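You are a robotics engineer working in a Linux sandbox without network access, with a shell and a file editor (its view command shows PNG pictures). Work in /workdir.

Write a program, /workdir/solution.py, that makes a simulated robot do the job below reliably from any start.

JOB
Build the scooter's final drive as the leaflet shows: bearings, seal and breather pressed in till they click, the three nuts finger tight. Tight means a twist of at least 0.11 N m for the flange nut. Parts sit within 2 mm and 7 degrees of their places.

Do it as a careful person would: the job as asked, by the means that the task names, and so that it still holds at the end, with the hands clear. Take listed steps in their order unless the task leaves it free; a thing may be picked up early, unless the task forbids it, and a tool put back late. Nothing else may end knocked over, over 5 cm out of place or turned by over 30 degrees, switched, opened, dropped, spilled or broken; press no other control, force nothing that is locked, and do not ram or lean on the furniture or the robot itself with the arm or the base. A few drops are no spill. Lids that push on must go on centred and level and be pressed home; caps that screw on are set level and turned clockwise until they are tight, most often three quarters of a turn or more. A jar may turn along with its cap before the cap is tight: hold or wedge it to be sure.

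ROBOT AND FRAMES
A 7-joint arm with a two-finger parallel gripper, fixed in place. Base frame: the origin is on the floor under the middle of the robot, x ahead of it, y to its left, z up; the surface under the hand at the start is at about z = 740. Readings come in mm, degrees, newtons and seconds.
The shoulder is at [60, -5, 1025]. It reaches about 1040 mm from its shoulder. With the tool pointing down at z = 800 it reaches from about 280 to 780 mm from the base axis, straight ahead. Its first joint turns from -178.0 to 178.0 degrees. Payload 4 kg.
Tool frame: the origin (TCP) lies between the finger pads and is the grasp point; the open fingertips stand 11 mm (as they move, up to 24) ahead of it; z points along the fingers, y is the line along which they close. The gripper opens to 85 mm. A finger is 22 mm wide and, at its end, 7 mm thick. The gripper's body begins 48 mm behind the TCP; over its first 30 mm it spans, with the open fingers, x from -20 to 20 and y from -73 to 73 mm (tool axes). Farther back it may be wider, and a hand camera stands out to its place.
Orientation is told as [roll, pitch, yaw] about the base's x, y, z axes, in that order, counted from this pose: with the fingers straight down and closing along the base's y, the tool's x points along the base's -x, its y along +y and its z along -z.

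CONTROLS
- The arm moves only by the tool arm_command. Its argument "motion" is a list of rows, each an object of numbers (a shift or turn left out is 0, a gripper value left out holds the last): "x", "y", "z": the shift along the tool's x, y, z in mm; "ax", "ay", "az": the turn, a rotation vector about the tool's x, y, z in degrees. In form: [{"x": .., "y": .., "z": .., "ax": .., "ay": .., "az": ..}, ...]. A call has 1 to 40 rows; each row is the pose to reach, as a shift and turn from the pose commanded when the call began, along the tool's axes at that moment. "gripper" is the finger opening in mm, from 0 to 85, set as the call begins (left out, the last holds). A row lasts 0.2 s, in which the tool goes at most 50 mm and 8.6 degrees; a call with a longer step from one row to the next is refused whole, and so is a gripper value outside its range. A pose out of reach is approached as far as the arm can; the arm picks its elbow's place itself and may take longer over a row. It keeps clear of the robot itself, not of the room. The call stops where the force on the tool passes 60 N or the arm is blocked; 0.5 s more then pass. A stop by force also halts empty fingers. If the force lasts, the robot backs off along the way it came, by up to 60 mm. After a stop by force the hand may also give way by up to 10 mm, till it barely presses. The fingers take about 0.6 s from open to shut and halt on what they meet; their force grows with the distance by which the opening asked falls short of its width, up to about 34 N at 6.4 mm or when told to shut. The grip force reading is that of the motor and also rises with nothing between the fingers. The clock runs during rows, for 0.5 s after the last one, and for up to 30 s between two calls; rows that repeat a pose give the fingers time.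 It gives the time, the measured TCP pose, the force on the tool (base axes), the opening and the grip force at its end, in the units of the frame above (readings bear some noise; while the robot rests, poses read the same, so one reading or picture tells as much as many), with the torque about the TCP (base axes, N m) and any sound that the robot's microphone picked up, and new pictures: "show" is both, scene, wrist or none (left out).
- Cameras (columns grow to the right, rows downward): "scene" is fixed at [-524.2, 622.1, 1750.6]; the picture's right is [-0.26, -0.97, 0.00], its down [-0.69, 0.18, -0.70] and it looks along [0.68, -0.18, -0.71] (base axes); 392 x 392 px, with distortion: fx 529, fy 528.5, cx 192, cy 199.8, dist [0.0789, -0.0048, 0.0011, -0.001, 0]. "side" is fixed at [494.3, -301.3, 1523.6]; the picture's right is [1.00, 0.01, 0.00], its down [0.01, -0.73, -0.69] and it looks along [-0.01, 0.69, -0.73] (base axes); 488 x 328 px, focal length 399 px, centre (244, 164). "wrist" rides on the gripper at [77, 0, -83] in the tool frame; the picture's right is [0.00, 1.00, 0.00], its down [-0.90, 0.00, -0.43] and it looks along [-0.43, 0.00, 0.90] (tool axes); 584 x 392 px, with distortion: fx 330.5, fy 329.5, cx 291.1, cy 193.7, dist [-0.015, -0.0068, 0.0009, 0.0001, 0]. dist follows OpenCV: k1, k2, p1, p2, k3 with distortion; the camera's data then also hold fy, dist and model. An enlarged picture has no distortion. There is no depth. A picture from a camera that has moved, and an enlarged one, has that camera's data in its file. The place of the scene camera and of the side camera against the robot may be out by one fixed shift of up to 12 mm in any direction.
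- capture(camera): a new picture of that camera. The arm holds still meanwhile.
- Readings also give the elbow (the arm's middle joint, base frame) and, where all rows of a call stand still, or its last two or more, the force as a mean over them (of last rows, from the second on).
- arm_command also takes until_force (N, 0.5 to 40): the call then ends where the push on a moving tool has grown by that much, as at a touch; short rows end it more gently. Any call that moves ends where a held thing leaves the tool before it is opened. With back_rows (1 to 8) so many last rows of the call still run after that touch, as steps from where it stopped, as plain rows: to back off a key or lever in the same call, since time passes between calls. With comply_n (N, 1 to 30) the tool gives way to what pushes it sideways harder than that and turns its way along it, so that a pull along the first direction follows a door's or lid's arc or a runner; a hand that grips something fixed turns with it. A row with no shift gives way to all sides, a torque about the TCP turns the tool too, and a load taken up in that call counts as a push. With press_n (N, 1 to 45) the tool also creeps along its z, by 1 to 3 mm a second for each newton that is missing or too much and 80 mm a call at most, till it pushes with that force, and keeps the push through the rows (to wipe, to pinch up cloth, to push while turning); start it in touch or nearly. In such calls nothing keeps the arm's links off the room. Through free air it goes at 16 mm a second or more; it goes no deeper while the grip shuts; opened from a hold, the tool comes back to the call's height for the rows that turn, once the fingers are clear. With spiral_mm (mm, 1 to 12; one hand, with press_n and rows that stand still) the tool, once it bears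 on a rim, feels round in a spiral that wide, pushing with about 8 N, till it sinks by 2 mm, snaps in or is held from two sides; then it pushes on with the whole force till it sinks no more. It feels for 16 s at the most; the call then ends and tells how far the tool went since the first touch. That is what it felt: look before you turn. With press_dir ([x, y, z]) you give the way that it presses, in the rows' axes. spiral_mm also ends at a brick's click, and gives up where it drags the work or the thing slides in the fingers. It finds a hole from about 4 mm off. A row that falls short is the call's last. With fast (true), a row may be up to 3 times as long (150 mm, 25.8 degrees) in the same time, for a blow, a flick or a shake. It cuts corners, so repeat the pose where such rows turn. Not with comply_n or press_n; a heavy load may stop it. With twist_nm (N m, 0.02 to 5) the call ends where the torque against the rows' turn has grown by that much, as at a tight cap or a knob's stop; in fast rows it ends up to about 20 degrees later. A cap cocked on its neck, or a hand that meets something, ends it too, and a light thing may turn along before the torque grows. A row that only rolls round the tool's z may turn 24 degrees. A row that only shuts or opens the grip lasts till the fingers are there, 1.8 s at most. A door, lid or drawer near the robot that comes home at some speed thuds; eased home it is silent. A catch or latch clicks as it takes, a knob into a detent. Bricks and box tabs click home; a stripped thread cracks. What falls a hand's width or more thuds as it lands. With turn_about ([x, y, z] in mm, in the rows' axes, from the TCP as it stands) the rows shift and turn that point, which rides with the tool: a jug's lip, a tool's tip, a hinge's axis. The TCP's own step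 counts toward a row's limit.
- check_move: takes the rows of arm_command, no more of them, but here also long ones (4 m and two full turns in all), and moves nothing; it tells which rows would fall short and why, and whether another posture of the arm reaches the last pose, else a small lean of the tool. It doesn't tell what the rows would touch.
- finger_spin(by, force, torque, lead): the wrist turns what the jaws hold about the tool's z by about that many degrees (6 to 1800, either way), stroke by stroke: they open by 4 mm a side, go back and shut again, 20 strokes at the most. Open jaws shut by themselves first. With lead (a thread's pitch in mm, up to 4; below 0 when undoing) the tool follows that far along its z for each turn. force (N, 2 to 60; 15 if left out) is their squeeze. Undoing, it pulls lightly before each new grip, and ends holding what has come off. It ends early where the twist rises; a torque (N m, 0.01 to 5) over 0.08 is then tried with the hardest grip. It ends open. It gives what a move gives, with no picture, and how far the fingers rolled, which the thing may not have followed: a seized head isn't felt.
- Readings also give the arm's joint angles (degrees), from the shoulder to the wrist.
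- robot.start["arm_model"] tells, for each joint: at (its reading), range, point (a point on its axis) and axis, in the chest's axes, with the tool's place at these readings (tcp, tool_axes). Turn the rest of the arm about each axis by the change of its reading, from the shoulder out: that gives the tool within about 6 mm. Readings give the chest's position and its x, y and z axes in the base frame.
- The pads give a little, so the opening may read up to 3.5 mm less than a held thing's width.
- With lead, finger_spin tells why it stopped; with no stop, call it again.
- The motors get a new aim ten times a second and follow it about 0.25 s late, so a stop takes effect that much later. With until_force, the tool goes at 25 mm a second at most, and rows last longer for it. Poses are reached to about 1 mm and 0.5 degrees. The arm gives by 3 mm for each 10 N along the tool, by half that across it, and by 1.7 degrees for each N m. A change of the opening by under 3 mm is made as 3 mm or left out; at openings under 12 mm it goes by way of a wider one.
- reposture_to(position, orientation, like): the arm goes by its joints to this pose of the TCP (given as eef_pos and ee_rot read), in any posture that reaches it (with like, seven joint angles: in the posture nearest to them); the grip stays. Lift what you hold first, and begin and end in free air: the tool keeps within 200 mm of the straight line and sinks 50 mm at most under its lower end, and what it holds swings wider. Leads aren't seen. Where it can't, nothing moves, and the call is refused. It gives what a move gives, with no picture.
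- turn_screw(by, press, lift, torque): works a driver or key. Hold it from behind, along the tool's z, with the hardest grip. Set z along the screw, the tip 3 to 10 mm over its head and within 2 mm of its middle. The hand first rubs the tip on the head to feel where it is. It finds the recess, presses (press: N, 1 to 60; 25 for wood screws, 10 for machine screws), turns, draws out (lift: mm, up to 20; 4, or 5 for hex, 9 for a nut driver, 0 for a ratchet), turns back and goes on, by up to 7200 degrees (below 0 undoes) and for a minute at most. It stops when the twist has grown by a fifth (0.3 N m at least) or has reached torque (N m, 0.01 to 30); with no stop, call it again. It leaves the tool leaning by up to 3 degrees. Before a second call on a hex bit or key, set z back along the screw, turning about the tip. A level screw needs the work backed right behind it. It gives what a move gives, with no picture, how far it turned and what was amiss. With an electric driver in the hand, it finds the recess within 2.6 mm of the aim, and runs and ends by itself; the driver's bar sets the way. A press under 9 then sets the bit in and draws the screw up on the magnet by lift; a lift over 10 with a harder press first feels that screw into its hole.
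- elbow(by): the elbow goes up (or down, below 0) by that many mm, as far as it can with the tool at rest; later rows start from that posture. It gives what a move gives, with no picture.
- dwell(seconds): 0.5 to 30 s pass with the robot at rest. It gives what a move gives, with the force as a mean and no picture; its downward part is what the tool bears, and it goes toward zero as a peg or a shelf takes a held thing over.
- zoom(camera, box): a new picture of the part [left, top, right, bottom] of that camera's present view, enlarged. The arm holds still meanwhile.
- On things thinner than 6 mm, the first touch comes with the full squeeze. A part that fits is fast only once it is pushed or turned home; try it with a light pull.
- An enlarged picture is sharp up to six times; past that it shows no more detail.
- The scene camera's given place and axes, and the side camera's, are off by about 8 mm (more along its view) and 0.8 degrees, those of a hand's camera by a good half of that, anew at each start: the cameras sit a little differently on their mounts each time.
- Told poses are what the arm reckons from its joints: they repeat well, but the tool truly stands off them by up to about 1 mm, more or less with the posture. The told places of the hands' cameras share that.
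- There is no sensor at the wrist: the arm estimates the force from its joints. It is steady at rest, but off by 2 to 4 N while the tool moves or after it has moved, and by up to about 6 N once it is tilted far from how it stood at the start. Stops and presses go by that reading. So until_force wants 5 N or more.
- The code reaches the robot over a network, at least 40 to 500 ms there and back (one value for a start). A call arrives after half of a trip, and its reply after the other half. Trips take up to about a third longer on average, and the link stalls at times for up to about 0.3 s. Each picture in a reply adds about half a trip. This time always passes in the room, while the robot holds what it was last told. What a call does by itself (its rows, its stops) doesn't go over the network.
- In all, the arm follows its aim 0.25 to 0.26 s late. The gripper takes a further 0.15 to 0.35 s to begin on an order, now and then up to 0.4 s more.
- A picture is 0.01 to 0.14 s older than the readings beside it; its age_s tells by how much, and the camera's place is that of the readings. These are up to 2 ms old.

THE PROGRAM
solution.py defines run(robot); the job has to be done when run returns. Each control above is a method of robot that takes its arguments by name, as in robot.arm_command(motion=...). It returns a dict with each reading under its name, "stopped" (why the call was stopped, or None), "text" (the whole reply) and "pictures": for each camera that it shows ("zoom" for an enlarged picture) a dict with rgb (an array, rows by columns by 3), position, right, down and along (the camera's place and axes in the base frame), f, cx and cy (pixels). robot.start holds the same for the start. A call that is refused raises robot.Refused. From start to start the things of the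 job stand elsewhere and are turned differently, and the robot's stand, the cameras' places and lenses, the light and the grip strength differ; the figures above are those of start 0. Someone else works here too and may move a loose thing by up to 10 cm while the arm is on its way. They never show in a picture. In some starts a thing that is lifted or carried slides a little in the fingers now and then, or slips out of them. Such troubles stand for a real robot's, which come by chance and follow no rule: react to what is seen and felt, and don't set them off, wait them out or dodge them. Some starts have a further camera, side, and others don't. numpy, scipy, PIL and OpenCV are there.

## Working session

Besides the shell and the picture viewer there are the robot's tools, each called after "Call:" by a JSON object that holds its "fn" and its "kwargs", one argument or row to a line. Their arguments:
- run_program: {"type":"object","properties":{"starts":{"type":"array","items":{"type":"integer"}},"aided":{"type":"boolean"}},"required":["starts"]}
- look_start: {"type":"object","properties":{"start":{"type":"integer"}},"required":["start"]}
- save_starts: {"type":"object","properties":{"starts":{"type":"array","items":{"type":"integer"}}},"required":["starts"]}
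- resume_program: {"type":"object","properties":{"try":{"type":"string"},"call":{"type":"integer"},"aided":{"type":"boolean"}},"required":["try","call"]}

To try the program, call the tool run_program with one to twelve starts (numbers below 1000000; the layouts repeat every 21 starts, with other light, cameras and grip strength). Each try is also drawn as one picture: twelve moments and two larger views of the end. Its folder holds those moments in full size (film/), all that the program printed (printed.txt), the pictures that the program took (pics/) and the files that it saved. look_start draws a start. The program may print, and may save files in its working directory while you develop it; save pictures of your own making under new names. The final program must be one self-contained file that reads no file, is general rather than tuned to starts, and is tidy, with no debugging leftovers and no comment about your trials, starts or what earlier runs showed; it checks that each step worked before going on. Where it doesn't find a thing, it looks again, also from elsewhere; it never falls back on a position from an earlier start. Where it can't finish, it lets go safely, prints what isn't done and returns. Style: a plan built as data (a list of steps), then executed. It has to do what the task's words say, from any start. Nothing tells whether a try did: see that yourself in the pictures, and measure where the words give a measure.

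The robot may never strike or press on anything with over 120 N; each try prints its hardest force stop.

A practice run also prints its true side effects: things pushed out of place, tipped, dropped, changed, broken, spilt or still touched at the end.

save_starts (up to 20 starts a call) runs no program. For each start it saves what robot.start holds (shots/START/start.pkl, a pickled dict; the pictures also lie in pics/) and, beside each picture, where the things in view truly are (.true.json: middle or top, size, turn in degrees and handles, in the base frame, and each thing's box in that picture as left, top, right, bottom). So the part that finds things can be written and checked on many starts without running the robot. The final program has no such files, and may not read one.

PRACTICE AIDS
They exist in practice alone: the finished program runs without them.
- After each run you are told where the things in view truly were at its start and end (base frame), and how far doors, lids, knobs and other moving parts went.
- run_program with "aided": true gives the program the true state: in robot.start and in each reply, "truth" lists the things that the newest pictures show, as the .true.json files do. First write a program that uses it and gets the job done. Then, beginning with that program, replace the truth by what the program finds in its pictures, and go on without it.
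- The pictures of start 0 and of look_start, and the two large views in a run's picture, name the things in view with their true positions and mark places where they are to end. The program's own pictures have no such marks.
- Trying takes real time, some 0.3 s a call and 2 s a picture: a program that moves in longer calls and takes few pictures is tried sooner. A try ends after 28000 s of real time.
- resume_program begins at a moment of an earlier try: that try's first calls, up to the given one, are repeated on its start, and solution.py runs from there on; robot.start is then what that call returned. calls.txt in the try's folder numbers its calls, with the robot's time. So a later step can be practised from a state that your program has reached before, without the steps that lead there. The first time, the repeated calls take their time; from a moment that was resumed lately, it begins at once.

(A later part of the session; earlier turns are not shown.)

```bash
cd /workdir && cat dev/vision.py | head -620
```

```text
import colorsys

import cv2
import numpy as np
from numpy.linalg import inv, norm
from scipy.spatial.transform import Rotation

# ---------------------------------------------------------------- poses (4 x 4, mm, degrees)

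UP = np.array([0.0, 0.0, 1.0])
FINGERS_DOWN = np.diag([-1.0, 1.0, -1.0, 1.0])


def pose_of(position=(0, 0, 0), yaw=0.0, pitch=0.0, roll=0.0):
    pose = np.eye(4)
    pose[:3, :3] = Rotation.from_euler("xyz", [roll, pitch, yaw], degrees=True).as_matrix()
    pose[:3, 3] = position
    return pose


def hand_pose(position, yaw, pitch=0.0, roll=0.0):
    return pose_of(position, yaw, pitch, roll) @ FINGERS_DOWN


def hand_angles(pose):
    """Yaw, pitch and roll of the hand."""
    return Rotation.from_matrix((pose @ FINGERS_DOWN)[:3, :3]).as_euler("xyz", degrees=True)[::-1]


def apply(pose, points):
    return np.asarray(points, float) @ pose[:3, :3].T + pose[:3, 3]


def shifted(pose, shift):
    return pose_of(shift) @ pose


def nudged(pose, step):
    """The pose shifted by step[:3] and turned about its own origin by step[3:], in outer axes."""
    out = shifted(pose, step[:3])
    out[:3, :3] = Rotation.from_rotvec(step[3:], degrees=True).as_matrix() @ pose[:3, :3]
    return out


def yaw_of(pose):
    return np.degrees(np.arctan2(pose[1, 0], pose[0, 0]))


def tilt_of(pose):
    return np.degrees(np.arccos(np.clip(pose[2, 2], -1, 1)))


def wrap(angle, period=360.0):
    return (angle + period / 2) % period - period / 2


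def heading(angle):
    angle = np.radians(angle)
    return np.stack([np.cos(angle), np.sin(angle), 0 * angle], -1)


def unit(vectors):
    return vectors / np.maximum(norm(vectors, axis=-1, keepdims=True), 1e-9)


# ---------------------------------------------------------------- what the parts look like
# An edge is a row (point, tangent); a solid is an upright tube (x, y, inner r, outer r, foot, top).

def loop(corners, z, spacing=2.0):
    """Edge points along a closed polygon at height z."""
    corners = np.asarray(corners, float)[:, :2]
    sides = np.roll(corners, -1, 0) - corners
    ends = np.cumsum(norm(sides, axis=1))
    count = max(20, int(ends[-1] / spacing))
    way = (np.arange(count) + 0.5) * ends[-1] / count
    side = np.searchsorted(ends, way)
    along = unit(sides[side])
    points = corners[side] + sides[side] - along * (ends[side] - way)[:, None]
    return np.column_stack([points, np.full(count, z), along, np.zeros(count)])


def ring(radius, z, centre=(0, 0)):
    return loop(radius * heading(np.arange(0, 360, 2.0))[:, :2] + centre, z)


def teeth(count, z):
    """The outline of a module 2 gear with a tooth on its x axis."""
    flank = [(-2.5, 1.9), (-1.0, 1.72), (0.0, 1.42), (1.0, 1.0), (2.0, 0.45)]
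    if count < 20:
        flank = [(-2.5, 1.3), (-1.0, 1.5), (0.0, 1.42), (1.0, 1.05), (2.0, 0.4)]
    profile = [(r, -w) for r, w in flank] + flank[::-1]
    return loop([(count + r) * heading(360 * k / count + np.degrees(w / (count + r)))
                 for k in range(count) for r, w in profile], z, 1.3)


SHAFT_X = {"input": -42.0, "counter": -2.0, "output": 42.0}
STUDS = [(-74.0, 0.0), (64.0, 41.0), (64.0, -41.0)]
DOWEL_HOLES = [(-24.0, 37.0), (10.0, -43.0)]
NIPPLE = (-36.0, 0.0)
LOBES = np.array([(-42.0, 28.0), (-2.0, 40.5), (42.0, 44.0)])
NORMALS = heading(np.arange(0, 360, 2.0))[:, :2]
SUPPORT = NORMALS[:, :1] * LOBES[:, 0] + LOBES[:, 1]


def housing(inset, z, spacing=2.5):
    """The outline shared by case, gasket and cover, drawn in by inset."""
    lobe = LOBES[SUPPORT.argmax(1)]
    return loop(NORMALS * (lobe[:, 1:] - inset) + lobe[:, :1] * (1, 0), z, spacing)


def depth_in_housing(edges):
    return (SUPPORT.max(1) - edges[:, :2] @ NORMALS.T).min(1)


def flange(z, insets, stud_lug, dowel_lug):
    """Housing outlines with the five lugs on them."""
    lugs = [(c, stud_lug) for c in STUDS] + [(c, dowel_lug) for c in DOWEL_HOLES]
    band = np.vstack([housing(inset, z) for inset in insets])
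    free = np.all([norm(band[:, :2] - c, axis=1) > r for c, r in lugs], 0)
    bows = np.vstack([ring(r, z, c) for c, r in lugs])
    return np.vstack([band[free], bows[depth_in_housing(bows) < insets[0]]])


def tubes(*sections, at=((0, 0),)):
    return [(*centre, *section) for centre in at for section in sections]


def blocked(points, eye, solids):
    """Which points are hidden from the eye by upright solids."""
    if not len(solids) or not len(points):
        return np.zeros(len(points), bool)
    sight = unit(eye - points)
    sight[:, 2] = np.copysign(np.maximum(abs(sight[:, 2]), 0.01), sight[:, 2])
    ways = (np.array([solids[:, 4].min(), solids[:, 5].max()]) - points[:, 2:]) / sight[:, 2:]
    swept = np.vstack([points[:, :2], points[:, :2] + sight[:, :2] * np.maximum(ways.max(1), 0)[:, None]])
    solids = solids[((solids[:, :2] + solids[:, 3:4] > swept.min(0))
                     & (solids[:, :2] - solids[:, 3:4] < swept.max(0))).all(1)]
    foot, top = ((solids[:, level] - points[:, 2:]) / sight[:, 2:] for level in (4, 5))
    enter, leave = np.maximum(np.minimum(foot, top), 0.55), np.maximum(foot, top)
    start, slope = points[:, None, :2] - solids[:, :2], sight[:, None, :2]
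    nearest = -(start * slope).sum(2) / np.maximum((slope * slope).sum(2), 1e-9)
    first, last, least = (norm(start + slope * way[..., None], axis=2)
                          for way in (enter, leave, np.clip(nearest, enter, leave)))
    return ((leave > enter) & (least < solids[:, 3] - 0.05)
            & (np.maximum(first, last) > solids[:, 2] + 0.05)).any(1)


class Shape:
    """Sharp edges, solids, smooth barrels (solids seen by their outline) and a patch of colour.

    period is the turn after which the shape looks the same again, 0 for a round one."""

    def __init__(self, edges, solids, colour, patch, barrels=(), period=0.0, usual=0.9):
        self.edges = np.vstack(edges)
        self.barrels = np.array(barrels, float).reshape(-1, 6)
        self.solids = np.vstack([np.array(solids, float).reshape(-1, 6), self.barrels])
        self.colour, self.patch, self.period, self.usual = colour, patch[:, :3], period, usual
        self.height = self.solids[:, 5].max()
        self.radius = (norm(self.solids[:, :2], axis=1) + self.solids[:, 3]).max()
        skin = np.vstack([self.edges[:, :3]] + [
            radius * heading(np.arange(0, 360, min(90, 170 / radius))) + (x, y, z)
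            for x, y, _, radius, foot, top in self.solids for z in np.arange(top, foot, -10)])
        self.skin = skin[np.unique(np.round(skin / 3), axis=0, return_index=True)[1]]

    def solids_at(self, pose):
        out = self.solids.copy()
        middle = apply(pose, np.column_stack([out[:, :2], out[:, 4:].mean(1)]))
        out[:, 4:] += (middle[:, 2] - out[:, 4:].mean(1))[:, None]
        out[:, :2] = middle[:, :2]
        return out

    def outline(self, pose, eye):
        """Points and tangents of the edges that face the eye."""
        eye = apply(inv(pose), eye)
        edges = [self.edges]
        for x, y, _, radius, foot, top in self.barrels:
            sight = eye[:2] - (x, y)
            if norm(sight) > 2.5 * radius:
                z = np.arange(foot + 1, top - 0.5, 2.0)
                for sign in (1, -1):
                    angle = np.degrees(np.arctan2(sight[1], sight[0])
                                       + sign * np.arccos(radius / norm(sight)))
                    points = radius * heading(angle) + (x, y, 0) + np.outer(z, UP)
                    edges.append(np.hstack([points, np.tile(UP, (len(z), 1))]))
        edges = np.vstack(edges)
        edges = edges[~blocked(edges[:, :3], eye, self.solids)]
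        return apply(pose, edges[:, :3]), edges[:, 3:] @ pose[:3, :3].T


def gear(count, hub, colour):
    return Shape([teeth(count, 10), ring(count - 6.15, 10), ring(11.4, hub - 0.3), ring(8.65, hub),
                  ring(7.65, hub - 1)],
                 tubes((count - 6.15, count - 2.5, 0, 10), (count - 2.5, count + 2, 0, 0.1),
                       (7.65, count - 2.5, 0, 7), (7.65, 11.4, 0, hub - 1)),
                 colour, ring(count - 4.3, 10), period=360 / count, usual=0.75)


def lugs(stud, dowel):
    return tubes(stud, at=STUDS) + tubes(dowel, at=DOWEL_HOLES)


def slab(inset, foot, top):
    return [(x, 0, 0, np.interp(x, *LOBES.T) - inset, foot, top) for x in np.linspace(-42, 42, 9)]


def leaflet():
    """An A3 board that leans back along x from its foot."""
    slant = pose_of((0, 0, 5), pitch=-60)
    border = loop([(0, -210), (0, 210), (297, 210), (297, -210)], 0, 6)
    border = np.hstack([apply(slant, border[:, :3]), border[:, 3:] @ slant[:3, :3].T])
    shape = Shape([border], tubes((0, 1, 0, 1), at=[(0, 210)]), "steel", border, period=360)
    shape.skin = apply(slant, np.stack(np.meshgrid(range(0, 300, 8), range(-210, 211, 10), 0), -1).reshape(-1, 3))
    return shape


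SEATS = [(x, 0.0) for x in SHAFT_X.values()]
SHAPES = {
    "leaflet": leaflet(),
    "case": Shape(
        [flange(28, (0, 6), 10, 8.5), loop([(-100, -65), (100, -65), (100, 65), (-100, 65)], 11.2, 6)]
        + [ring(r, 23.1, c) for c in SEATS for r in (17.65, 19.9)]
        + [ring(4.25, 28, c) for c in DOWEL_HOLES] + [ring(3, 86, c) for c in STUDS],
        tubes((0, 3, 11, 28), at=housing(3, 0, 5)[:, :2]) + tubes((17.65, 19.9, 11, 23.1), at=SEATS)
        + lugs((0, 10, 11, 28), (4.25, 8.5, 11, 28)) + slab(0, 11, 16),
        "steel", housing(3, 28), barrels=tubes((0, 4, 28, 85), at=STUDS), period=360),
    "bearing": Shape(
        [ring(17.45, 10.1), ring(17.45, 1.2), ring(14.6, 10.8), ring(10.3, 10.8), ring(7.7, 10.4)],
        tubes((7.7, 17.45, 0, 10.1), (8.5, 16.5, 0, 11)), "warm", ring(12.5, 10.6)),
    "countershaft": Shape(
        [teeth(12, 24.5), ring(5.35, 50.5), ring(7.35, 48.5)],
        tubes((0, 7.35, 0, 12), (0, 10, 12, 24.5), (0, 5.35, 48.5, 50.5)), "dark", ring(3, 50.5),
        barrels=tubes((0, 7.35, 24.5, 48.5)), period=30, usual=0.55),
    "output shaft": Shape(
        [ring(9.5, 13), ring(5.35, 80.5), ring(7.35, 78.5), ring(7.35, 13)],
        tubes((0, 7.35, 0, 10.5), (0, 9.5, 10.5, 13), (0, 5.35, 78.5, 80.5)), "steel", ring(3, 80.5),
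        barrels=tubes((0, 7.35, 13, 78.5)), usual=0.75),
    "input shaft": Shape(
        [teeth(12, 35), ring(5.35, 50), ring(7.35, 48)],
        tubes((0, 7.35, 0, 10), (0, 9.25, 10, 22), (0, 10, 22, 35), (0, 5.35, 48, 50)),
        "warm", ring(3, 50), barrels=tubes((0, 7.35, 35, 48)), period=30, usual=0.65),
    "large gear": gear(32, 20, "dark"),
    "small gear": gear(28, 16, "steel"),
    "collar": Shape(
        [ring(10.95, 8.5), ring(10.95, 0.5), ring(8.32, 9), ring(7.7, 8.2), ring(7.7, 0.8)],
        tubes((7.7, 10.95, 0, 8.2), (8.32, 10.5, 0, 9)), "warm", ring(9.7, 9)),
    "washer": Shape(
        [ring(13.9, 1.8), ring(7.7, 2)], tubes((7.7, 13.9, 0, 2)), "steel", ring(11, 2)),
    "dowel": Shape(
        [ring(2.8, 22), ring(4, 20.7), ring(4, 1.2)], tubes((0, 2.8, 0, 22)), "steel", ring(1.3, 22),
        barrels=tubes((0, 4, 1, 20.7)), usual=0.75),
    "gasket": Shape(
        [flange(1.5, (0, 6), 10, 8.5)] + [ring(4.8, 1.5, c) for c in STUDS + DOWEL_HOLES],
        tubes((0, 3, 0, 1.5), at=housing(3, 0, 5)[:, :2]) + lugs((4.8, 10, 0, 1.5), (4.8, 8.5, 0, 1.5)),
        "green", housing(3, 1.5), period=360),
    "cover": Shape(
        [flange(42.5, (2,), 9.5, 0), ring(9.5, 60), ring(11, 58.5), ring(17.8, 45.6, SEATS[2]),
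         ring(15.05, 45.8, SEATS[2]), ring(7.85, 42.3, SEATS[2]), ring(3.8, 50.3, NIPPLE)]
        + [ring(4.7, 42.5, c) for c in STUDS],
        slab(2, 0, 42.5) + slab(0, 0, 12) + lugs((4.7, 9.5, 0, 42.5), (4.5, 8.5, 0, 12))
        + tubes((0, 11, 42.5, 58.5), (0, 9.5, 42.5, 60)) + tubes((0, 3.8, 42.5, 50.3), at=[NIPPLE])
        + tubes((14.3, 17.8, 42.5, 45.6), at=SEATS[2:]),
        "steel", housing(9, 42.5), period=360),
    "nut": Shape(
        [loop(8 * heading(np.arange(0, 360, 60)), 11.9, 1.2), ring(4.4, 12), ring(9, 1.5)],
        tubes((4.4, 7.2, 0, 12), (4.4, 9, 0, 1.5)), "warm", ring(5.8, 12), period=60),
    "stud": Shape(
        [ring(2.8, 14), ring(4, 12.8)], tubes((0, 2.8, 0, 14)), "steel", ring(1.3, 14),
        barrels=tubes((0, 4, 0, 12.8))),
    "seal": Shape(
        [ring(14, 7.2), ring(13.9, 0.5), ring(8.7, 8), ring(7.6, 6.9), ring(7.6, 1)],
        tubes((7.6, 14, 0, 6.9), (8.7, 13.5, 0, 8)), "dark", ring(11.2, 8)),
    "breather": Shape(
        [ring(5.5, 15), ring(7.5, 13), ring(7.5, 0.3)], tubes((0, 5.5, 0, 15)), "red", ring(3, 15),
        barrels=tubes((0, 7.5, 0, 13))),
}


class Lathed(Shape):
    """A part as it shows from any side: rings (radius, z) on a stack of tubes, teeth and flats smoothed over."""

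    def __init__(self, rings, *sections, two_faced=False):
        height = max(z for _, z in rings) if not two_faced else sections[0][2] + sections[0][3]
        rings = list(rings) + [(radius, height - z) for radius, z in rings if two_faced]
        edges = [ring(radius, z) for radius, z in rings]
        super().__init__(edges, [], None, edges[0], barrels=tubes(*sections))
        self.two_faced, self.middle = two_faced, height / 2 * UP
        self.size = max(self.radius, height / 2)
        self.core = np.vstack([ring((inner + outer) / 2, (foot + top) / 2)[:, :3]
                               for inner, outer, foot, top in sections])


def blank(count, hub):
    return Lathed([(count, 0), (count, 10), (count - 6.15, 10), (11.4, hub), (8.2, hub), (8.2, 0)],
                  (count - 6.15, count, 0, 10), (8.2, count - 6.15, 0, 7), (8.2, 11.4, 7, hub))


TUMBLED = {
    "bearing": Lathed([(17.45, 0.6), (14.6, 0.3), (10.3, 0.3), (7.7, 0.6)], (7.7, 17.45, 0.6, 10.4), two_faced=True),
    "seal": Lathed([(14, 0.5), (7.9, 0.5)], (7.9, 14, 0.5, 7.5), two_faced=True),
    "collar": Lathed([(10.95, 0.4), (7.9, 0.4)], (7.9, 10.95, 0.4, 8.6), two_faced=True),
    "washer": Lathed([(13.9, 0), (7.7, 0)], (7.7, 13.9, 0, 2), two_faced=True),
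    "dowel": Lathed([(4, 0.6)], (0, 4, 0.6, 21.4), two_faced=True),
    "large gear": blank(32, 20),
    "small gear": blank(28, 16),
    "nut": Lathed([(9, 0), (9, 1.5), (7.5, 12), (4.4, 12), (4.4, 0)], (4.4, 9, 0, 1.5), (4.4, 7.5, 1.5, 12)),
    "breather": Lathed([(7.5, 0), (4, 0), (7.5, 13), (5.5, 15)], (0, 7.5, 0, 13)),
    "input shaft": Lathed([(7.35, 0), (9.25, 10), (12, 22), (12, 35), (7.35, 48), (5.35, 50)],
                          (0, 7.35, 0, 10), (0, 9.25, 10, 22), (0, 12, 22, 35), (0, 7.35, 35, 48)),
    "countershaft": Lathed([(7.35, 0), (12, 12), (12, 24.5), (7.35, 48.5), (5.35, 50.5)],
                           (0, 7.35, 0, 12), (0, 12, 12, 24.5), (0, 7.35, 24.5, 48.5)),
    "output shaft": Lathed([(7.35, 0), (9.5, 10.5), (9.5, 13), (7.35, 78.5), (5.35, 80.5)],
                           (0, 7.35, 0, 10.5), (0, 9.5, 10.5, 13), (0, 7.35, 13, 78.5)),
}

# ---------------------------------------------------------------- the hand and its camera

MOUNT = np.array([[0, -0.9026, -0.4305, 77], [1, 0, 0, 0], [0, -0.4305, 0.9026, -84], [0, 0, 0, 1]])


def tip_reach(opening):
< truncated lines 321-338 >
...) ** 2)
    return np.dstack([xx - yy, 2 * xy]) / (xx + yy + floor)[..., None]


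def doubled(tangents):
    """What edge_field reads on an edge with these image tangents."""
    x, y = unit(tangents).T
    return np.stack([y * y - x * x, -2 * x * y], 1)


def sample(image, pixels):
    pixels = np.asarray(pixels, np.float32)
    return cv2.remap(image, pixels[..., 0], pixels[..., 1], cv2.INTER_LINEAR)


class View:
    """An undistorted picture of the hand camera, with the poses at which it was taken."""

    def __init__(self, picture, opening, correction):
        axes = np.column_stack([picture[key] for key in ("right", "down", "along")])
        self.told = pose_of(picture["position"])
        self.told[:3, :3] = Rotation.from_matrix(axes).as_matrix()
        self.hand = self.told @ inv(MOUNT)
        self.camera = self.told @ correction
        self.focal, self.centre = picture["f"], np.array([picture["cx"], picture["cy"]])
        self.image = np.asarray(picture["rgb"], np.float32)
        self.smooth = cv2.GaussianBlur(self.image, (0, 0), 0.9)
        self.fingers = [box * (1, side, 1) for box in finger_boxes(opening) for side in (1, -1)]
        self.solids = np.zeros((0, 6))
        self.fields = {}

    @property
    def eye(self):
        return self.camera[:3, 3]

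    def project(self, points):
        local = (points - self.eye) @ self.camera[:3, :3]
        return local[..., :2] / np.maximum(local[..., 2:], 1) * self.focal + self.centre

    def scale(self, point):
        """Pixels per mm at a point."""
        return self.focal / max((point - self.eye) @ self.camera[:3, 2], 1)

    def field(self, blur):
        blur = max(0.8, round(blur * 2) / 2)
        if blur not in self.fields:
            self.fields[blur] = edge_field(self.image, blur)
        return self.fields[blur]

    def shows(self, points):
        """Which points are in the picture, and behind neither the fingers nor the known solids."""
        pixels = self.project(points)
        clear = ((pixels > 3) & (pixels < np.array(self.image.shape[1::-1]) - 4)).all(1)
        to_hand = inv(self.hand)
        local = apply(to_hand, points)
        sight = apply(to_hand, self.eye) - local + 1e-9
        for box in self.fingers:
            crossings = (box[:, None] - local) / sight
            enter, leave = crossings.min(0).max(1), crossings.max(0).min(1)
            clear &= (enter > leave) | (leave < 0)
        return clear & ~blocked(points, self.eye, self.solids)

    def ground(self, z, pitch):
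        """Corner and size, in cells of that pitch, of the patch of a level plane that is in view."""
        corners = np.array([(0, 0), (0, 1), (1, 0), (1, 1)]) * self.image.shape[1::-1]
        rays = np.column_stack([(corners - self.centre) / self.focal, np.ones(4)]) @ self.camera[:3, :3].T
        spots = self.eye[:2] + np.clip(rays[:, :2] / -rays[:, 2:] * (self.eye[2] - z), -330, 330)
        return spots.min(0), tuple(int(n) for n in np.ptp(spots, axis=0) / pitch + 1)

    def plan(self, z, origin, size, pitch):
        """The two channels of the edge field as seen from straight above the plane at height z."""
        lens = np.array([[self.focal, 0, self.centre[0]], [0, self.focal, self.centre[1]], [0, 0, 1]])
        cells = np.column_stack([pitch * np.eye(3)[:, :2], np.array([*origin, z]) - self.eye])
        free = np.full(self.image.shape[:2], 255, np.uint8)
        for box in self.fingers:
            corners = np.stack(np.meshgrid(*box.T), -1).reshape(-1, 3)
            cv2.fillConvexPoly(free, cv2.convexHull(self.project(apply(self.hand, corners)).astype(np.int32)), 0)
        blur = 0.35 * pitch * self.focal / (self.eye[2] - z)
        image, free = (cv2.warpPerspective(layer, lens @ self.camera[:3, :3].T @ cells, size,
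                                           flags=cv2.INTER_LINEAR | cv2.WARP_INVERSE_MAP)
                       for layer in (cv2.GaussianBlur(self.image, (0, 0), blur), free))
        return cv2.split(edge_field(image, 0.7) * (cv2.erode(free, np.ones((5, 5))) > 250)[..., None])

    def has_colour(self, shape, pose):
        """Whether the shape's patch shows in its colour."""
        patch = apply(pose, shape.patch)
        around = apply(pose, ring(shape.radius + 6, 0)[:, :3])
        seen = [points[self.shows(points)] for points in (patch, around)]
        if min(map(len, seen)) < 4:
            return False
        inside, outside = (np.median(sample(self.smooth, self.project(points)[None])[0], 0) for points in seen)
        hue, saturation, value = colorsys.rgb_to_hsv(*inside)
        hue = wrap(360 * hue)
        return {"warm": saturation > 0.22 and 12 < hue < 65,
                "red": saturation > 0.35 and -25 < hue < 14,
                "green": saturation > 0.18 and 80 < hue < 170,
                "steel": saturation < 0.25 and value > 90 and inside[0] > 1.1 * outside[0],
                "dark": saturation < 0.3 and value < 215}[shape.colour]

    def share(self, shape, pose):
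        """How much of the shape's outline is in view."""
        return self.shows(shape.outline(pose, self.eye)[0]).mean()

    def outline(self, shape, pose):
        points, tangents = shape.outline(pose, self.eye)
        shown = self.shows(points)
        return points[shown], tangents[shown]

    def match(self, shape, pose, shifts=np.zeros((1, 3)), blur=0.3, most=1000):
        """How well the shape's edges lie on the picture's, from 0 to 1, for each shift of it."""
        points, tangents = self.outline(shape, pose)
        if len(points) < 12:
            return np.zeros(len(shifts))
        every = len(points) // most + 1
        points, tangents = points[::every], tangents[::every]
        wanted = doubled(self.project(points + 0.1 * tangents) - self.project(points))
        field = self.field(blur * self.scale(pose[:3, 3]))
        return (sample(field, self.project(points + shifts[:, None])) * wanted).sum(2).mean(1)

    def edge_gaps(self, shape, pose, reach):
        """Outline points, their normals across the line of sight, and the way to the nearest edge."""
        points, tangents = self.outline(shape, pose)
        if len(points) < 12:
            return np.zeros((0, 3)), np.zeros((0, 3)), np.zeros(0)
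        normals = unit(np.cross(tangents, points - self.eye))
        step = 0.5 / self.scale(points.mean(0))
        reach = max(reach, 4 * step)
        ways = np.arange(-reach - 2 * step, reach + 2.5 * step, step)
        across = points[:, None] + normals[:, None] * ways[:, None]
        profile = sum(sample(self.smooth, self.project(across + tangents[:, None] * step * k))
                      for k in (-2, 0, 2)) / 3
        slope, ways = norm(profile[:, 2:] - profile[:, :-2], axis=2), ways[2:-2]
        before, here, after = slope[:, :-2], slope[:, 1:-1], slope[:, 2:]
        worth = np.minimum(here, 14) * np.exp(-(ways / reach) ** 2) * (here >= before) * (here > after)
        best = np.arange(len(points)), worth.argmax(1)
        bend = np.minimum(before[best] - 2 * here[best] + after[best], -1e-6)
        gaps = ways[best[1]] + step * 0.5 * (before[best] - after[best]) / bend
        found = worth[best] > 1.5
        return points[found], normals[found], gaps[found]


def scan(view, shape, pose, reach, turn=0.0, axes=np.eye(3)[:2], step=0.5):
    """The best match of the shape within reach (mm, along two axes) and turn (degrees) of a pose."""
    step = max(step, reach / 24)
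    ticks = np.arange(-round(reach / step), round(reach / step) + 1) * step
    shifts = np.stack(np.meshgrid(ticks, ticks), -1).reshape(-1, 2) @ axes
    turn, notch = min(turn, shape.period / 2), np.degrees(1.3 * step / shape.radius)
    best = (-1.0, pose)
    for angle in np.linspace(-turn, turn, 2 * int(np.ceil(turn / notch)) + 1):
        turned = pose @ pose_of(yaw=angle)
        scores = view.match(shape, turned, shifts, 0.6 * step, 250)
        if scores.max() > best[0]:
            best = scores.max(), shifted(turned, shifts[scores.argmax()])
    return best[1]


def best_of(views, shape, poses, blur=0.3):
    return max(poses, key=lambda pose: sum(view.match(shape, pose, blur=blur)[0] for view in views))


def leverage(points, normals, pivot):
    """How far each point goes along its normal for a shift and a turn (degrees) about the pivot."""
    return np.hstack([normals, np.radians(np.cross(points - pivot, normals))])


def robust_step(rows, gaps, reach, drift, spread):
    """The step that closes the gaps, outliers aside, while drift + step stays within spread."""
    hold = (0.6 / np.maximum(spread, 1e-4)) ** 2
    step = np.zeros(len(spread))
    for _ in range(8):
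        weights = 1 / (1 + ((gaps - rows @ step) / max(reach / 4, 0.1)) ** 2)
        step = np.linalg.solve(rows.T @ (rows * weights[:, None]) + np.diag(hold),
                               rows.T @ (weights * gaps) - hold * drift)
    return step


def fit(views, shape, pose, spread, axes=np.eye(3), reaches=(1.2, 0.8, 0.5, 0.4)):
    """Draw the shape onto the pictures' edges; spread is how far each of six ways may give."""
    frame, drift = np.kron(np.eye(2), axes), np.zeros(6)
    for reach in reaches:
        points, normals, gaps = (np.concatenate(parts) for parts in
                                 zip(*(view.edge_gaps(shape, pose, reach) for view in views)))
        step = robust_step(leverage(points, normals, pose[:3, 3]) @ frame, gaps, reach, drift,
                           np.array(spread, float))
        pose, drift = nudged(pose, frame @ step), drift + step
    return pose


def calibrate(views, pose):
    """The camera's true pose on its mount, and the case's pose, from several views of the case."""
    shape, correction, drift = SHAPES["case"], np.eye(4), np.zeros(12)
    spread = np.array([20, 20, 0.5, 0, 0, 10, 5, 5, 5, 1, 1, 1], float)
    seen = []
    for view in views:
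        starts = [scan(view, shape, shifted(pose, rise * UP), 18, 2, step=1) for rise in range(-18, 19, 6)]
        seen.append(best_of([view], shape, [fit([view], shape, start, (9, 9, 9, 1, 1, 5), reaches=(3, 2, 1, 0.6))
                                            for start in starts]))
    for reach in (None, None, 0.8, 0.5, 0.4):
        rows, gaps = [], []
        for view, alone in zip(views, seen):
            if reach is None:
                view.camera = view.told
                points, normals, gap = view.edge_gaps(shape, alone, 0.6)
                on_edge = points + normals * gap[:, None]
                carry = view.told @ correction @ inv(view.told)
                points, normals = apply(pose @ inv(alone), points), normals @ carry[:3, :3].T
                gap = ((apply(carry, on_edge) - points) * normals).sum(1)
            view.camera = view.told @ correction
            if reach is not None:
                points, normals, gap = view.edge_gaps(shape, pose, reach)
            rows.append(np.hstack([leverage(points, normals, pose[:3, 3]),
                                   -leverage(points, normals, view.eye) @ np.kron(np.eye(2), view.told[:3, :3])]))
            gaps.append(gap)
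        step = robust_step(np.vstack(rows), np.concatenate(gaps), reach or 6, drift, spread)
        pose, correction, drift = nudged(pose, step[:6]), nudged(correction, step[6:]), drift + step
    for view in views:
        view.camera = view.told @ correction
    return correction, pose


def peaks(view, shape, floor, count, taken=()):
    """The poses, anywhere in the picture but on taken ground, at which the shape's top edges fit best."""
    pitch, least_share = (2.5, 0.2) if shape.radius > 50 else (1.0, 0.1)
    origin, size = view.ground(floor, pitch)
    points, tangents = shape.outline(np.eye(4), 1e5 * UP)
    levels = np.round(points[:, 2] / 4)
    layers = [levels == level for level in np.unique(levels)
              if (level or shape.height < 3) and (levels == level).mean() > least_share]
    total = np.sum(layers)
    fields = [view.plan(floor + round(points[layer, 2].mean()), origin, size, pitch) for layer in layers]
    half = int(norm(points[np.any(layers, 0), :2], axis=1).max() / pitch) + 2
    turns = int(np.ceil(np.radians(shape.period) * half / 2.5)) or 1
    best, best_yaw = np.zeros(size[::-1], np.float32), np.zeros(size[::-1])
    for yaw in np.arange(turns) * shape.period / turns:
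        turn, score = pose_of(yaw=yaw), 0
        for layer, field in zip(layers, fields):
            kernel = np.zeros((2 * half + 1, 2 * half + 1, 2), np.float32)
            columns, rows = np.round(apply(turn, points[layer])[:, :2] / pitch + half).astype(int).T
            np.add.at(kernel, (rows, columns), doubled(apply(turn, tangents[layer])[:, :2]) / total)
            score = score + sum(cv2.filter2D(field[k], -1, kernel[..., k], borderType=cv2.BORDER_CONSTANT)
                                for k in (0, 1))
        best_yaw[score > best] = yaw
        best = np.maximum(best, score)
    for x, y, _, radius, _, _ in taken:
        cell = (np.array([x, y]) - origin) / pitch
        cv2.circle(best, (int(cell[0]), int(cell[1])), int((radius + 4) / pitch), 0, -1)
    found, top = [], best.max()
    for _ in range(count):
        _, score, _, (column, row) = cv2.minMaxLoc(best)
        if score < max(0.2, 0.5 * top):
            break
        found.append(pose_of((*(origin + pitch * np.array([column, row])), floor), best_yaw[row, column]))
        cv2.circle(best, (column, row), 8, 0, -1)
    return found


def detect(views, shape, floors, count, taken):
    """Up to count poses of the shape, standing on one of the floors, on which the pictures agree."""
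    tried, found = [], []
    for view in views:
        hits = [pose for pose in peaks(view, shape, floors[0], 12, taken) if view.has_colour(shape, pose)]
        for pose in hits[:count + 1]:
            if any(norm(pose[:2, 3] - other[:2, 3]) < 6 for other in tried):
                continue
            pose = scan(view, shape, pose, 2 + shape.radius / 12, 4, step=0.7 + shape.radius / 150)
            pose = fit([view], shape, pose, (2, 2, 0, 0, 0, 3), reaches=(1.5, 1))
            witnesses = [other for other in views if other.share(shape, pose) > 0.6]
            if not witnesses or np.mean([other.has_colour(shape, pose) for other in witnesses]) < 0.5:
                continue
            sight = view.eye - apply(pose, shape.height * UP)
            choices = [fit(witnesses, shape, shifted(pose, sight / sight[2] * (floor - pose[2, 3])),
                           (2, 2, 0, 0, 0, 3), reaches=(1.5, 1)) for floor in floors]
            scores = [np.mean([other.match(shape, choice)[0] for other in witnesses]) for choice in choices]
            found.append((max(scores), choices[int(np.argmax(scores))]))
            if max(scores) > 0.6:
                tried.append(pose)
    kept = []
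    for score, pose in sorted(found, key=lambda entry: -entry[0]):
        if score > 0.55 * shape.usual and all(norm(pose[:2, 3] - other[:2, 3]) > 15 for other in kept):
            kept.append(pose)
    return kept[:count]
```

```bash
cd /workdir && sed -n 318,340p dev/vision.py; echo ......; sed -n 620,700p dev/vision.py; echo ......; cat dev/arm.py
```

```text
def tip_reach(opening):
    """How far the fingertips stand ahead of the TCP."""
    return float(np.interp(opening, [0, 20, 30, 40, 60, 85], [24, 24, 23.6, 22.6, 18.6, 11]))


def finger_boxes(opening):
    """Boxes round the pad, its backing and the links of the finger on the tool's +y side."""
    inner, tip = opening / 2, tip_reach(opening)
    return np.array([[(-11, inner, tip - 38), (11, inner + 7.5, tip)],
                     [(-11, inner + 7, tip - 45), (11, inner + 15, tip - 8)],
                     [(-19, inner + 6, -48), (19, min(inner + 40, 73), tip - 38)]], float)


def edge_field(image, blur):
    """Doubled-angle edge direction at each pixel; its length goes to 1 on a clear edge."""
    smooth = cv2.GaussianBlur(image, (0, 0), blur)
    gx, gy = (cv2.Sobel(smooth, -1, *order, scale=0.125) for order in ((1, 0), (0, 1)))
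    xx, yy, xy = (gx * gx).sum(2), (gy * gy).sum(2), (gx * gy).sum(2)
    floor = max(4 * float(np.median(xx + yy)), (2.5 / blur) ** 2)
    return np.dstack([xx - yy, 2 * xy]) / (xx + yy + floor)[..., None]

......

def attitudes(shape, step=18):
    """Poses about the shape's middle that point its axis evenly in all directions."""
    return [pose_of(yaw=yaw, pitch=tilt) @ pose_of(-shape.middle)
            for tilt in range(0, 91 if shape.two_faced else 181, step)
            for yaw in np.linspace(0, 360, max(1, round(360 / step * np.sin(np.radians(tilt)))), endpoint=False)]


def vote(views, shape, centre, half):
    """For a grid of places in the box centre +- half: how well the shape fits there at best, and how turned."""
    pitch, turns = shape.size / 9, attitudes(shape)
    grid = np.stack(np.meshgrid(*(np.arange(-side, side + pitch, pitch) for side in half * (1, 1, 0.7))), -1)
    places = centre + grid.reshape(-1, grid.shape[2], 3) / (1, 1, 0.7)
    scenes = []
    for view in views:
        shrink = 1 / (pitch * view.scale(centre))
        pixels = view.project(places) * shrink
        corner = pixels.min((0, 1)) - 14
        image = cv2.warpAffine(cv2.GaussianBlur(view.image, (0, 0), 0.4 / shrink),
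                               np.column_stack([shrink * np.eye(2), -corner]),
                               tuple(int(side) for side in pixels.max((0, 1)) - corner + 14),
                               borderMode=cv2.BORDER_REPLICATE)
        scenes.append((view, shrink, cv2.split(edge_field(image, 0.7)), (pixels - corner).astype(np.float32)))
    best, which = np.zeros(places.shape[:2], np.float32), np.zeros(places.shape[:2], int)
    for index, turn in enumerate(turns):
        score, count = 0, 0
        for view, shrink, field, pixels in scenes:
            points, tangents = shape.outline(shifted(turn, centre), view.eye)
            spots = view.project(points)
            across = view.project(points + 0.1 * tangents) - spots
            weights = norm(across, axis=1, keepdims=True) * shrink
            cells = np.clip(np.round((spots - view.project(centre)) * shrink), -13, 13).astype(int) + 13
            kernel = np.zeros((27, 27, 2), np.float32)
            np.add.at(kernel, (cells[:, 1], cells[:, 0]), doubled(across) * weights)
            score = score + sample(sum(cv2.filter2D(field[k], -1, kernel[..., k]) for k in (0, 1)), pixels)
            count += weights.sum()
        which[score > best * count] = index
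        best = np.maximum(best, score / count)
    order = np.argsort(-best, axis=None)[:3000]
    return [(best.flat[k], places.reshape(-1, 3)[k], turns[which.flat[k]]) for k in order]


def evidence(views, shape, pose):
    """The match in all pictures together; hidden edges count a little against it."""
    counts = np.array([(len(view.outline(shape, pose)[0]), len(shape.outline(pose, view.eye)[0])) for view in views])
    matches = [view.match(shape, pose, blur=max(0.4, shape.radius / 20))[0] for view in views]
    return counts[:, 0] @ matches / (counts.sum(0) @ (0.8, 0.2))


def find_tumbled(views, shape, point, floor, solids):
    """The pose of a part that lies near the point, any way up, on the floor or on the solids; or None."""
    def has_room(pose, slack):
        core = apply(pose, shape.core)[:, None]
        off = norm(core[..., :2] - solids[:, :2], axis=2)
        within = ((off > solids[:, 2]) & (off < solids[:, 3])
                  & (core[..., 2] > solids[:, 4]) & (core[..., 2] < solids[:, 5]))
        return within.any(1).mean() < 0.25 and apply(pose, shape.skin)[:, 2].min() > floor - slack

    guesses = []
    for x in point[0] + np.array([-80, 0, 80]):
        for y in point[1] + np.array([-80, 0, 80]):
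            near = norm(solids[:, :2] - (x, y), axis=1) < 60 + solids[:, 3]
            highest = min(solids[near, 5].max(initial=floor), floor + 75) + shape.size
            for z in np.arange(floor + 22, highest + 22, 44):
                kept = []
                for score, place, turn in vote(views, shape, np.array([x, y, z]), np.array([40, 40, 22])):
                    if all(norm(place - other) > 0.4 * shape.size for other in kept) and len(kept) < 10:
                        kept.append(place)
                        guesses.append((score, shifted(turn, place)))
    guesses = [pose for _, pose in sorted(guesses, key=lambda guess: -guess[0]) if has_room(pose, 0.4 * shape.size)]
    poses = [fit(views, shape, pose, (4, 4, 4, 12, 12, 12), reaches=shape.size * np.array([0.2, 0.15, 0.1, 0.07, 0.05]))
             for pose in guesses[:16]]
    ranked = sorted(((evidence(views, shape, pose), pose) for pose in poses if has_room(pose, 3)),
                    key=lambda entry: -entry[0])
    return ranked
......


# ---------------------------------------------------------------- moving the arm

SHOULDER = np.array([60.0, 0.0, 1025.0])
WRIST_BEHIND_TCP, ARM_SPAN, MOST_TWIST = 312.0, 712.0, 155.0
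FRAME = np.array([584, 392])
LENS = 330.0, np.array([291.1, 193.7])
HAND_BODY = np.array([[(-20, 0, -78), (20, 73, -48)], [(-45, 0, -190), (45, 48, -78)],
                      [(40, 0, -115), (100, 48, -68)]], float)


class Trouble(Exception):
    """A step went wrong; the text says how."""


def bearing_of(point):
    return np.degrees(np.arctan2(point[1] - SHOULDER[1], point[0] - SHOULDER[0]))


def range_of(point):
    return float(norm(point[:2] - SHOULDER[:2]))


def polar(pose):
    """Bearing, range, height, wrist roll (0 with the camera outward), pitch and roll of the hand."""
    point, (yaw, pitch, roll) = pose[:3, 3], hand_angles(pose)
    return np.array([bearing_of(point), range_of(point), point[2],
                     wrap(yaw - bearing_of(point) + 180), pitch, roll])


def from_polar(bearing, distance, height, twist=0.0, pitch=0.0, roll=0.0):
    point = SHOULDER * (1, 1, 0) + distance * heading(bearing) + height * UP
    return hand_pose(point, bearing + twist - 180, pitch, roll)


def stretch(pose):
    return norm(pose[:3, 3] - WRIST_BEHIND_TCP * pose[:3, 2] - SHOULDER)


def reachable(pose):
    return stretch(pose) <= ARM_SPAN and abs(polar(pose)[3]) <= MOST_TWIST


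def clearance(pose, opening, points):
    """The least distance from the hand to the points."""
    local = apply(inv(pose), points)
    local[:, 1] = abs(local[:, 1])
    boxes = np.vstack([finger_boxes(opening), HAND_BODY])
    outside = np.maximum(np.maximum(boxes[:, :1] - local, local - boxes[:, 1:]), 0)
    return np.sqrt((outside * outside).sum(2).min(initial=1e4))


class Arm:
    """The robot's controls in terms of poses in the base frame."""

    def __init__(self, robot):
        self.robot, self.correction = robot, np.eye(4)
        self.pose, self.holding, self.clicked = np.eye(4), None, False
        self.note(robot.start)

    def note(self, reply):
        """Take in a reply. self.pose is the commanded pose, which under a load is not the measured one."""
        self.reply, self.opening = reply, reply["opening"]
        self.measured = hand_pose(reply["eef_pos"], *reply["ee_rot"][::-1])
        self.clicked |= any(sound in str(reply.get("heard")) for sound in ("snap", "click"))
        astray = norm(self.measured[:3, 3] - self.pose[:3, 3]) > 2.5 and norm(reply["contact_force"]) < 4.5
        if reply["stopped"] or astray:
            self.pose = self.measured

    def call(self, control, goal=None, **arguments):
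        """Use a control that ends at the goal, or where it pleases; tell why it was stopped, if it was."""
        try:
            reply = getattr(self.robot, control)(**arguments)
        except self.robot.Refused as refusal:
            self.note(self.robot.dwell(seconds=0.5))
            self.pose = self.measured
            raise Trouble(f"the robot refused a move ({refusal})") from None
        self.pose = hand_pose(reply["eef_pos"], *reply["ee_rot"][::-1]) if goal is None else goal
        self.note(reply)
        return reply["stopped"]

    def grips(self, width):
        """Whether the fingers bear on something of that width."""
        return abs(self.opening - width + 0.5) < 3 and self.reply["gripper_force"] > 0.8

    def follow(self, way, **options):
        """Go through the poses. Only a touch that was asked for may end the way early."""
        while way:
            leg, way = way[:20], way[20:]
            rows = []
            for pose in leg:
                step = inv(self.pose) @ pose
                turn = Rotation.from_matrix(step[:3, :3]).as_rotvec(degrees=True)
                rows.append(dict(zip(("x", "y", "z", "ax", "ay", "az"), map(float, [*step[:3, 3], *turn]))))
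            stopped = self.call("arm_command", leg[-1], motion=rows, **options) or ""
            if self.holding and ("held thing" in stopped or not self.grips(self.holding)):
                self.holding = None
                raise Trouble("the part slipped out of the fingers")
            if stopped and "held thing" not in stopped and not {"until_force", "press_n"} & set(options):
                raise Trouble(f"the arm {stopped}")
            if stopped:
                break

    def move(self, *goals, stride=40.0, **options):
        """Go to each goal in turn, swinging round the shoulder rather than across it."""
        way, here = [], polar(self.pose)
        for goal in goals:
            change = polar(goal) - here
            length = norm([np.radians(change[0]) * (here[1] + max(change[1], 0)), *change[1:3]])
            turn = norm([change[0] + change[3], *change[4:]])
            count = int(np.ceil(max(length / stride, turn / 8, 1)))
            way += [from_polar(*(here + change * (k + 1) / count)) for k in range(count)]
            here = here + change
        self.follow(way + way[-1:], **options)

    def lift(self, rise, **options):
        self.move(shifted(self.pose, rise * UP), **options)

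    def roll(self, angle, sink=0.0, notch=23.5, **options):
        """Let the fingers move, then turn about the tool's axis, clockwise as seen from the wrist."""
        shares = np.linspace(0, 1, int(np.ceil(abs(angle) / notch)) + 1)
        self.follow([self.pose @ pose_of(sink * share * UP, angle * share) for share in shares], **options)

    def fingers(self, opening):
        self.holding = None
        self.follow([self.pose] * 3, gripper=float(opening))

    def press(self, force, rows=8, **options):
        """Push straight down, ease off again, and tell the pose reached under the load."""
        self.follow([self.pose] * rows, press_n=float(force), press_dir=(-self.pose[2, :3]).tolist(), **options)
        deepest = self.pose = self.measured
        for _ in range(5):
            load = self.reply["contact_force"][2]
            if load < 4:
                break
            self.lift(load / 1.8, stride=8)
        self.pose = self.measured
        return deepest

    def picture(self, box):
        reply = self.robot.zoom(camera="wrist", box=[int(round(side)) for side in box])
        view = View(reply["pictures"]["zoom"], self.opening, self.correction)
        self.pose = view.hand
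        return view

    def look_at(self, points, margin):
        """An enlarged picture that holds the points with a margin (mm) round them."""
        local = apply(inv(self.pose @ MOUNT @ self.correction), np.atleast_2d(points))
        depth = np.maximum(local[:, 2:], 40)
        low, high = (np.clip((local[:, :2] + side) / depth * LENS[0] + LENS[1], 0, FRAME)
                     for side in (-margin, margin))
        low, high = low.min(0), high.max(0)
        size = FRAME * max(1 / 6, *((high - low) / FRAME))
        corner = np.clip((low + high - size) / 2, 0, FRAME - size)
        return self.picture([*corner, *(corner + size)])
```

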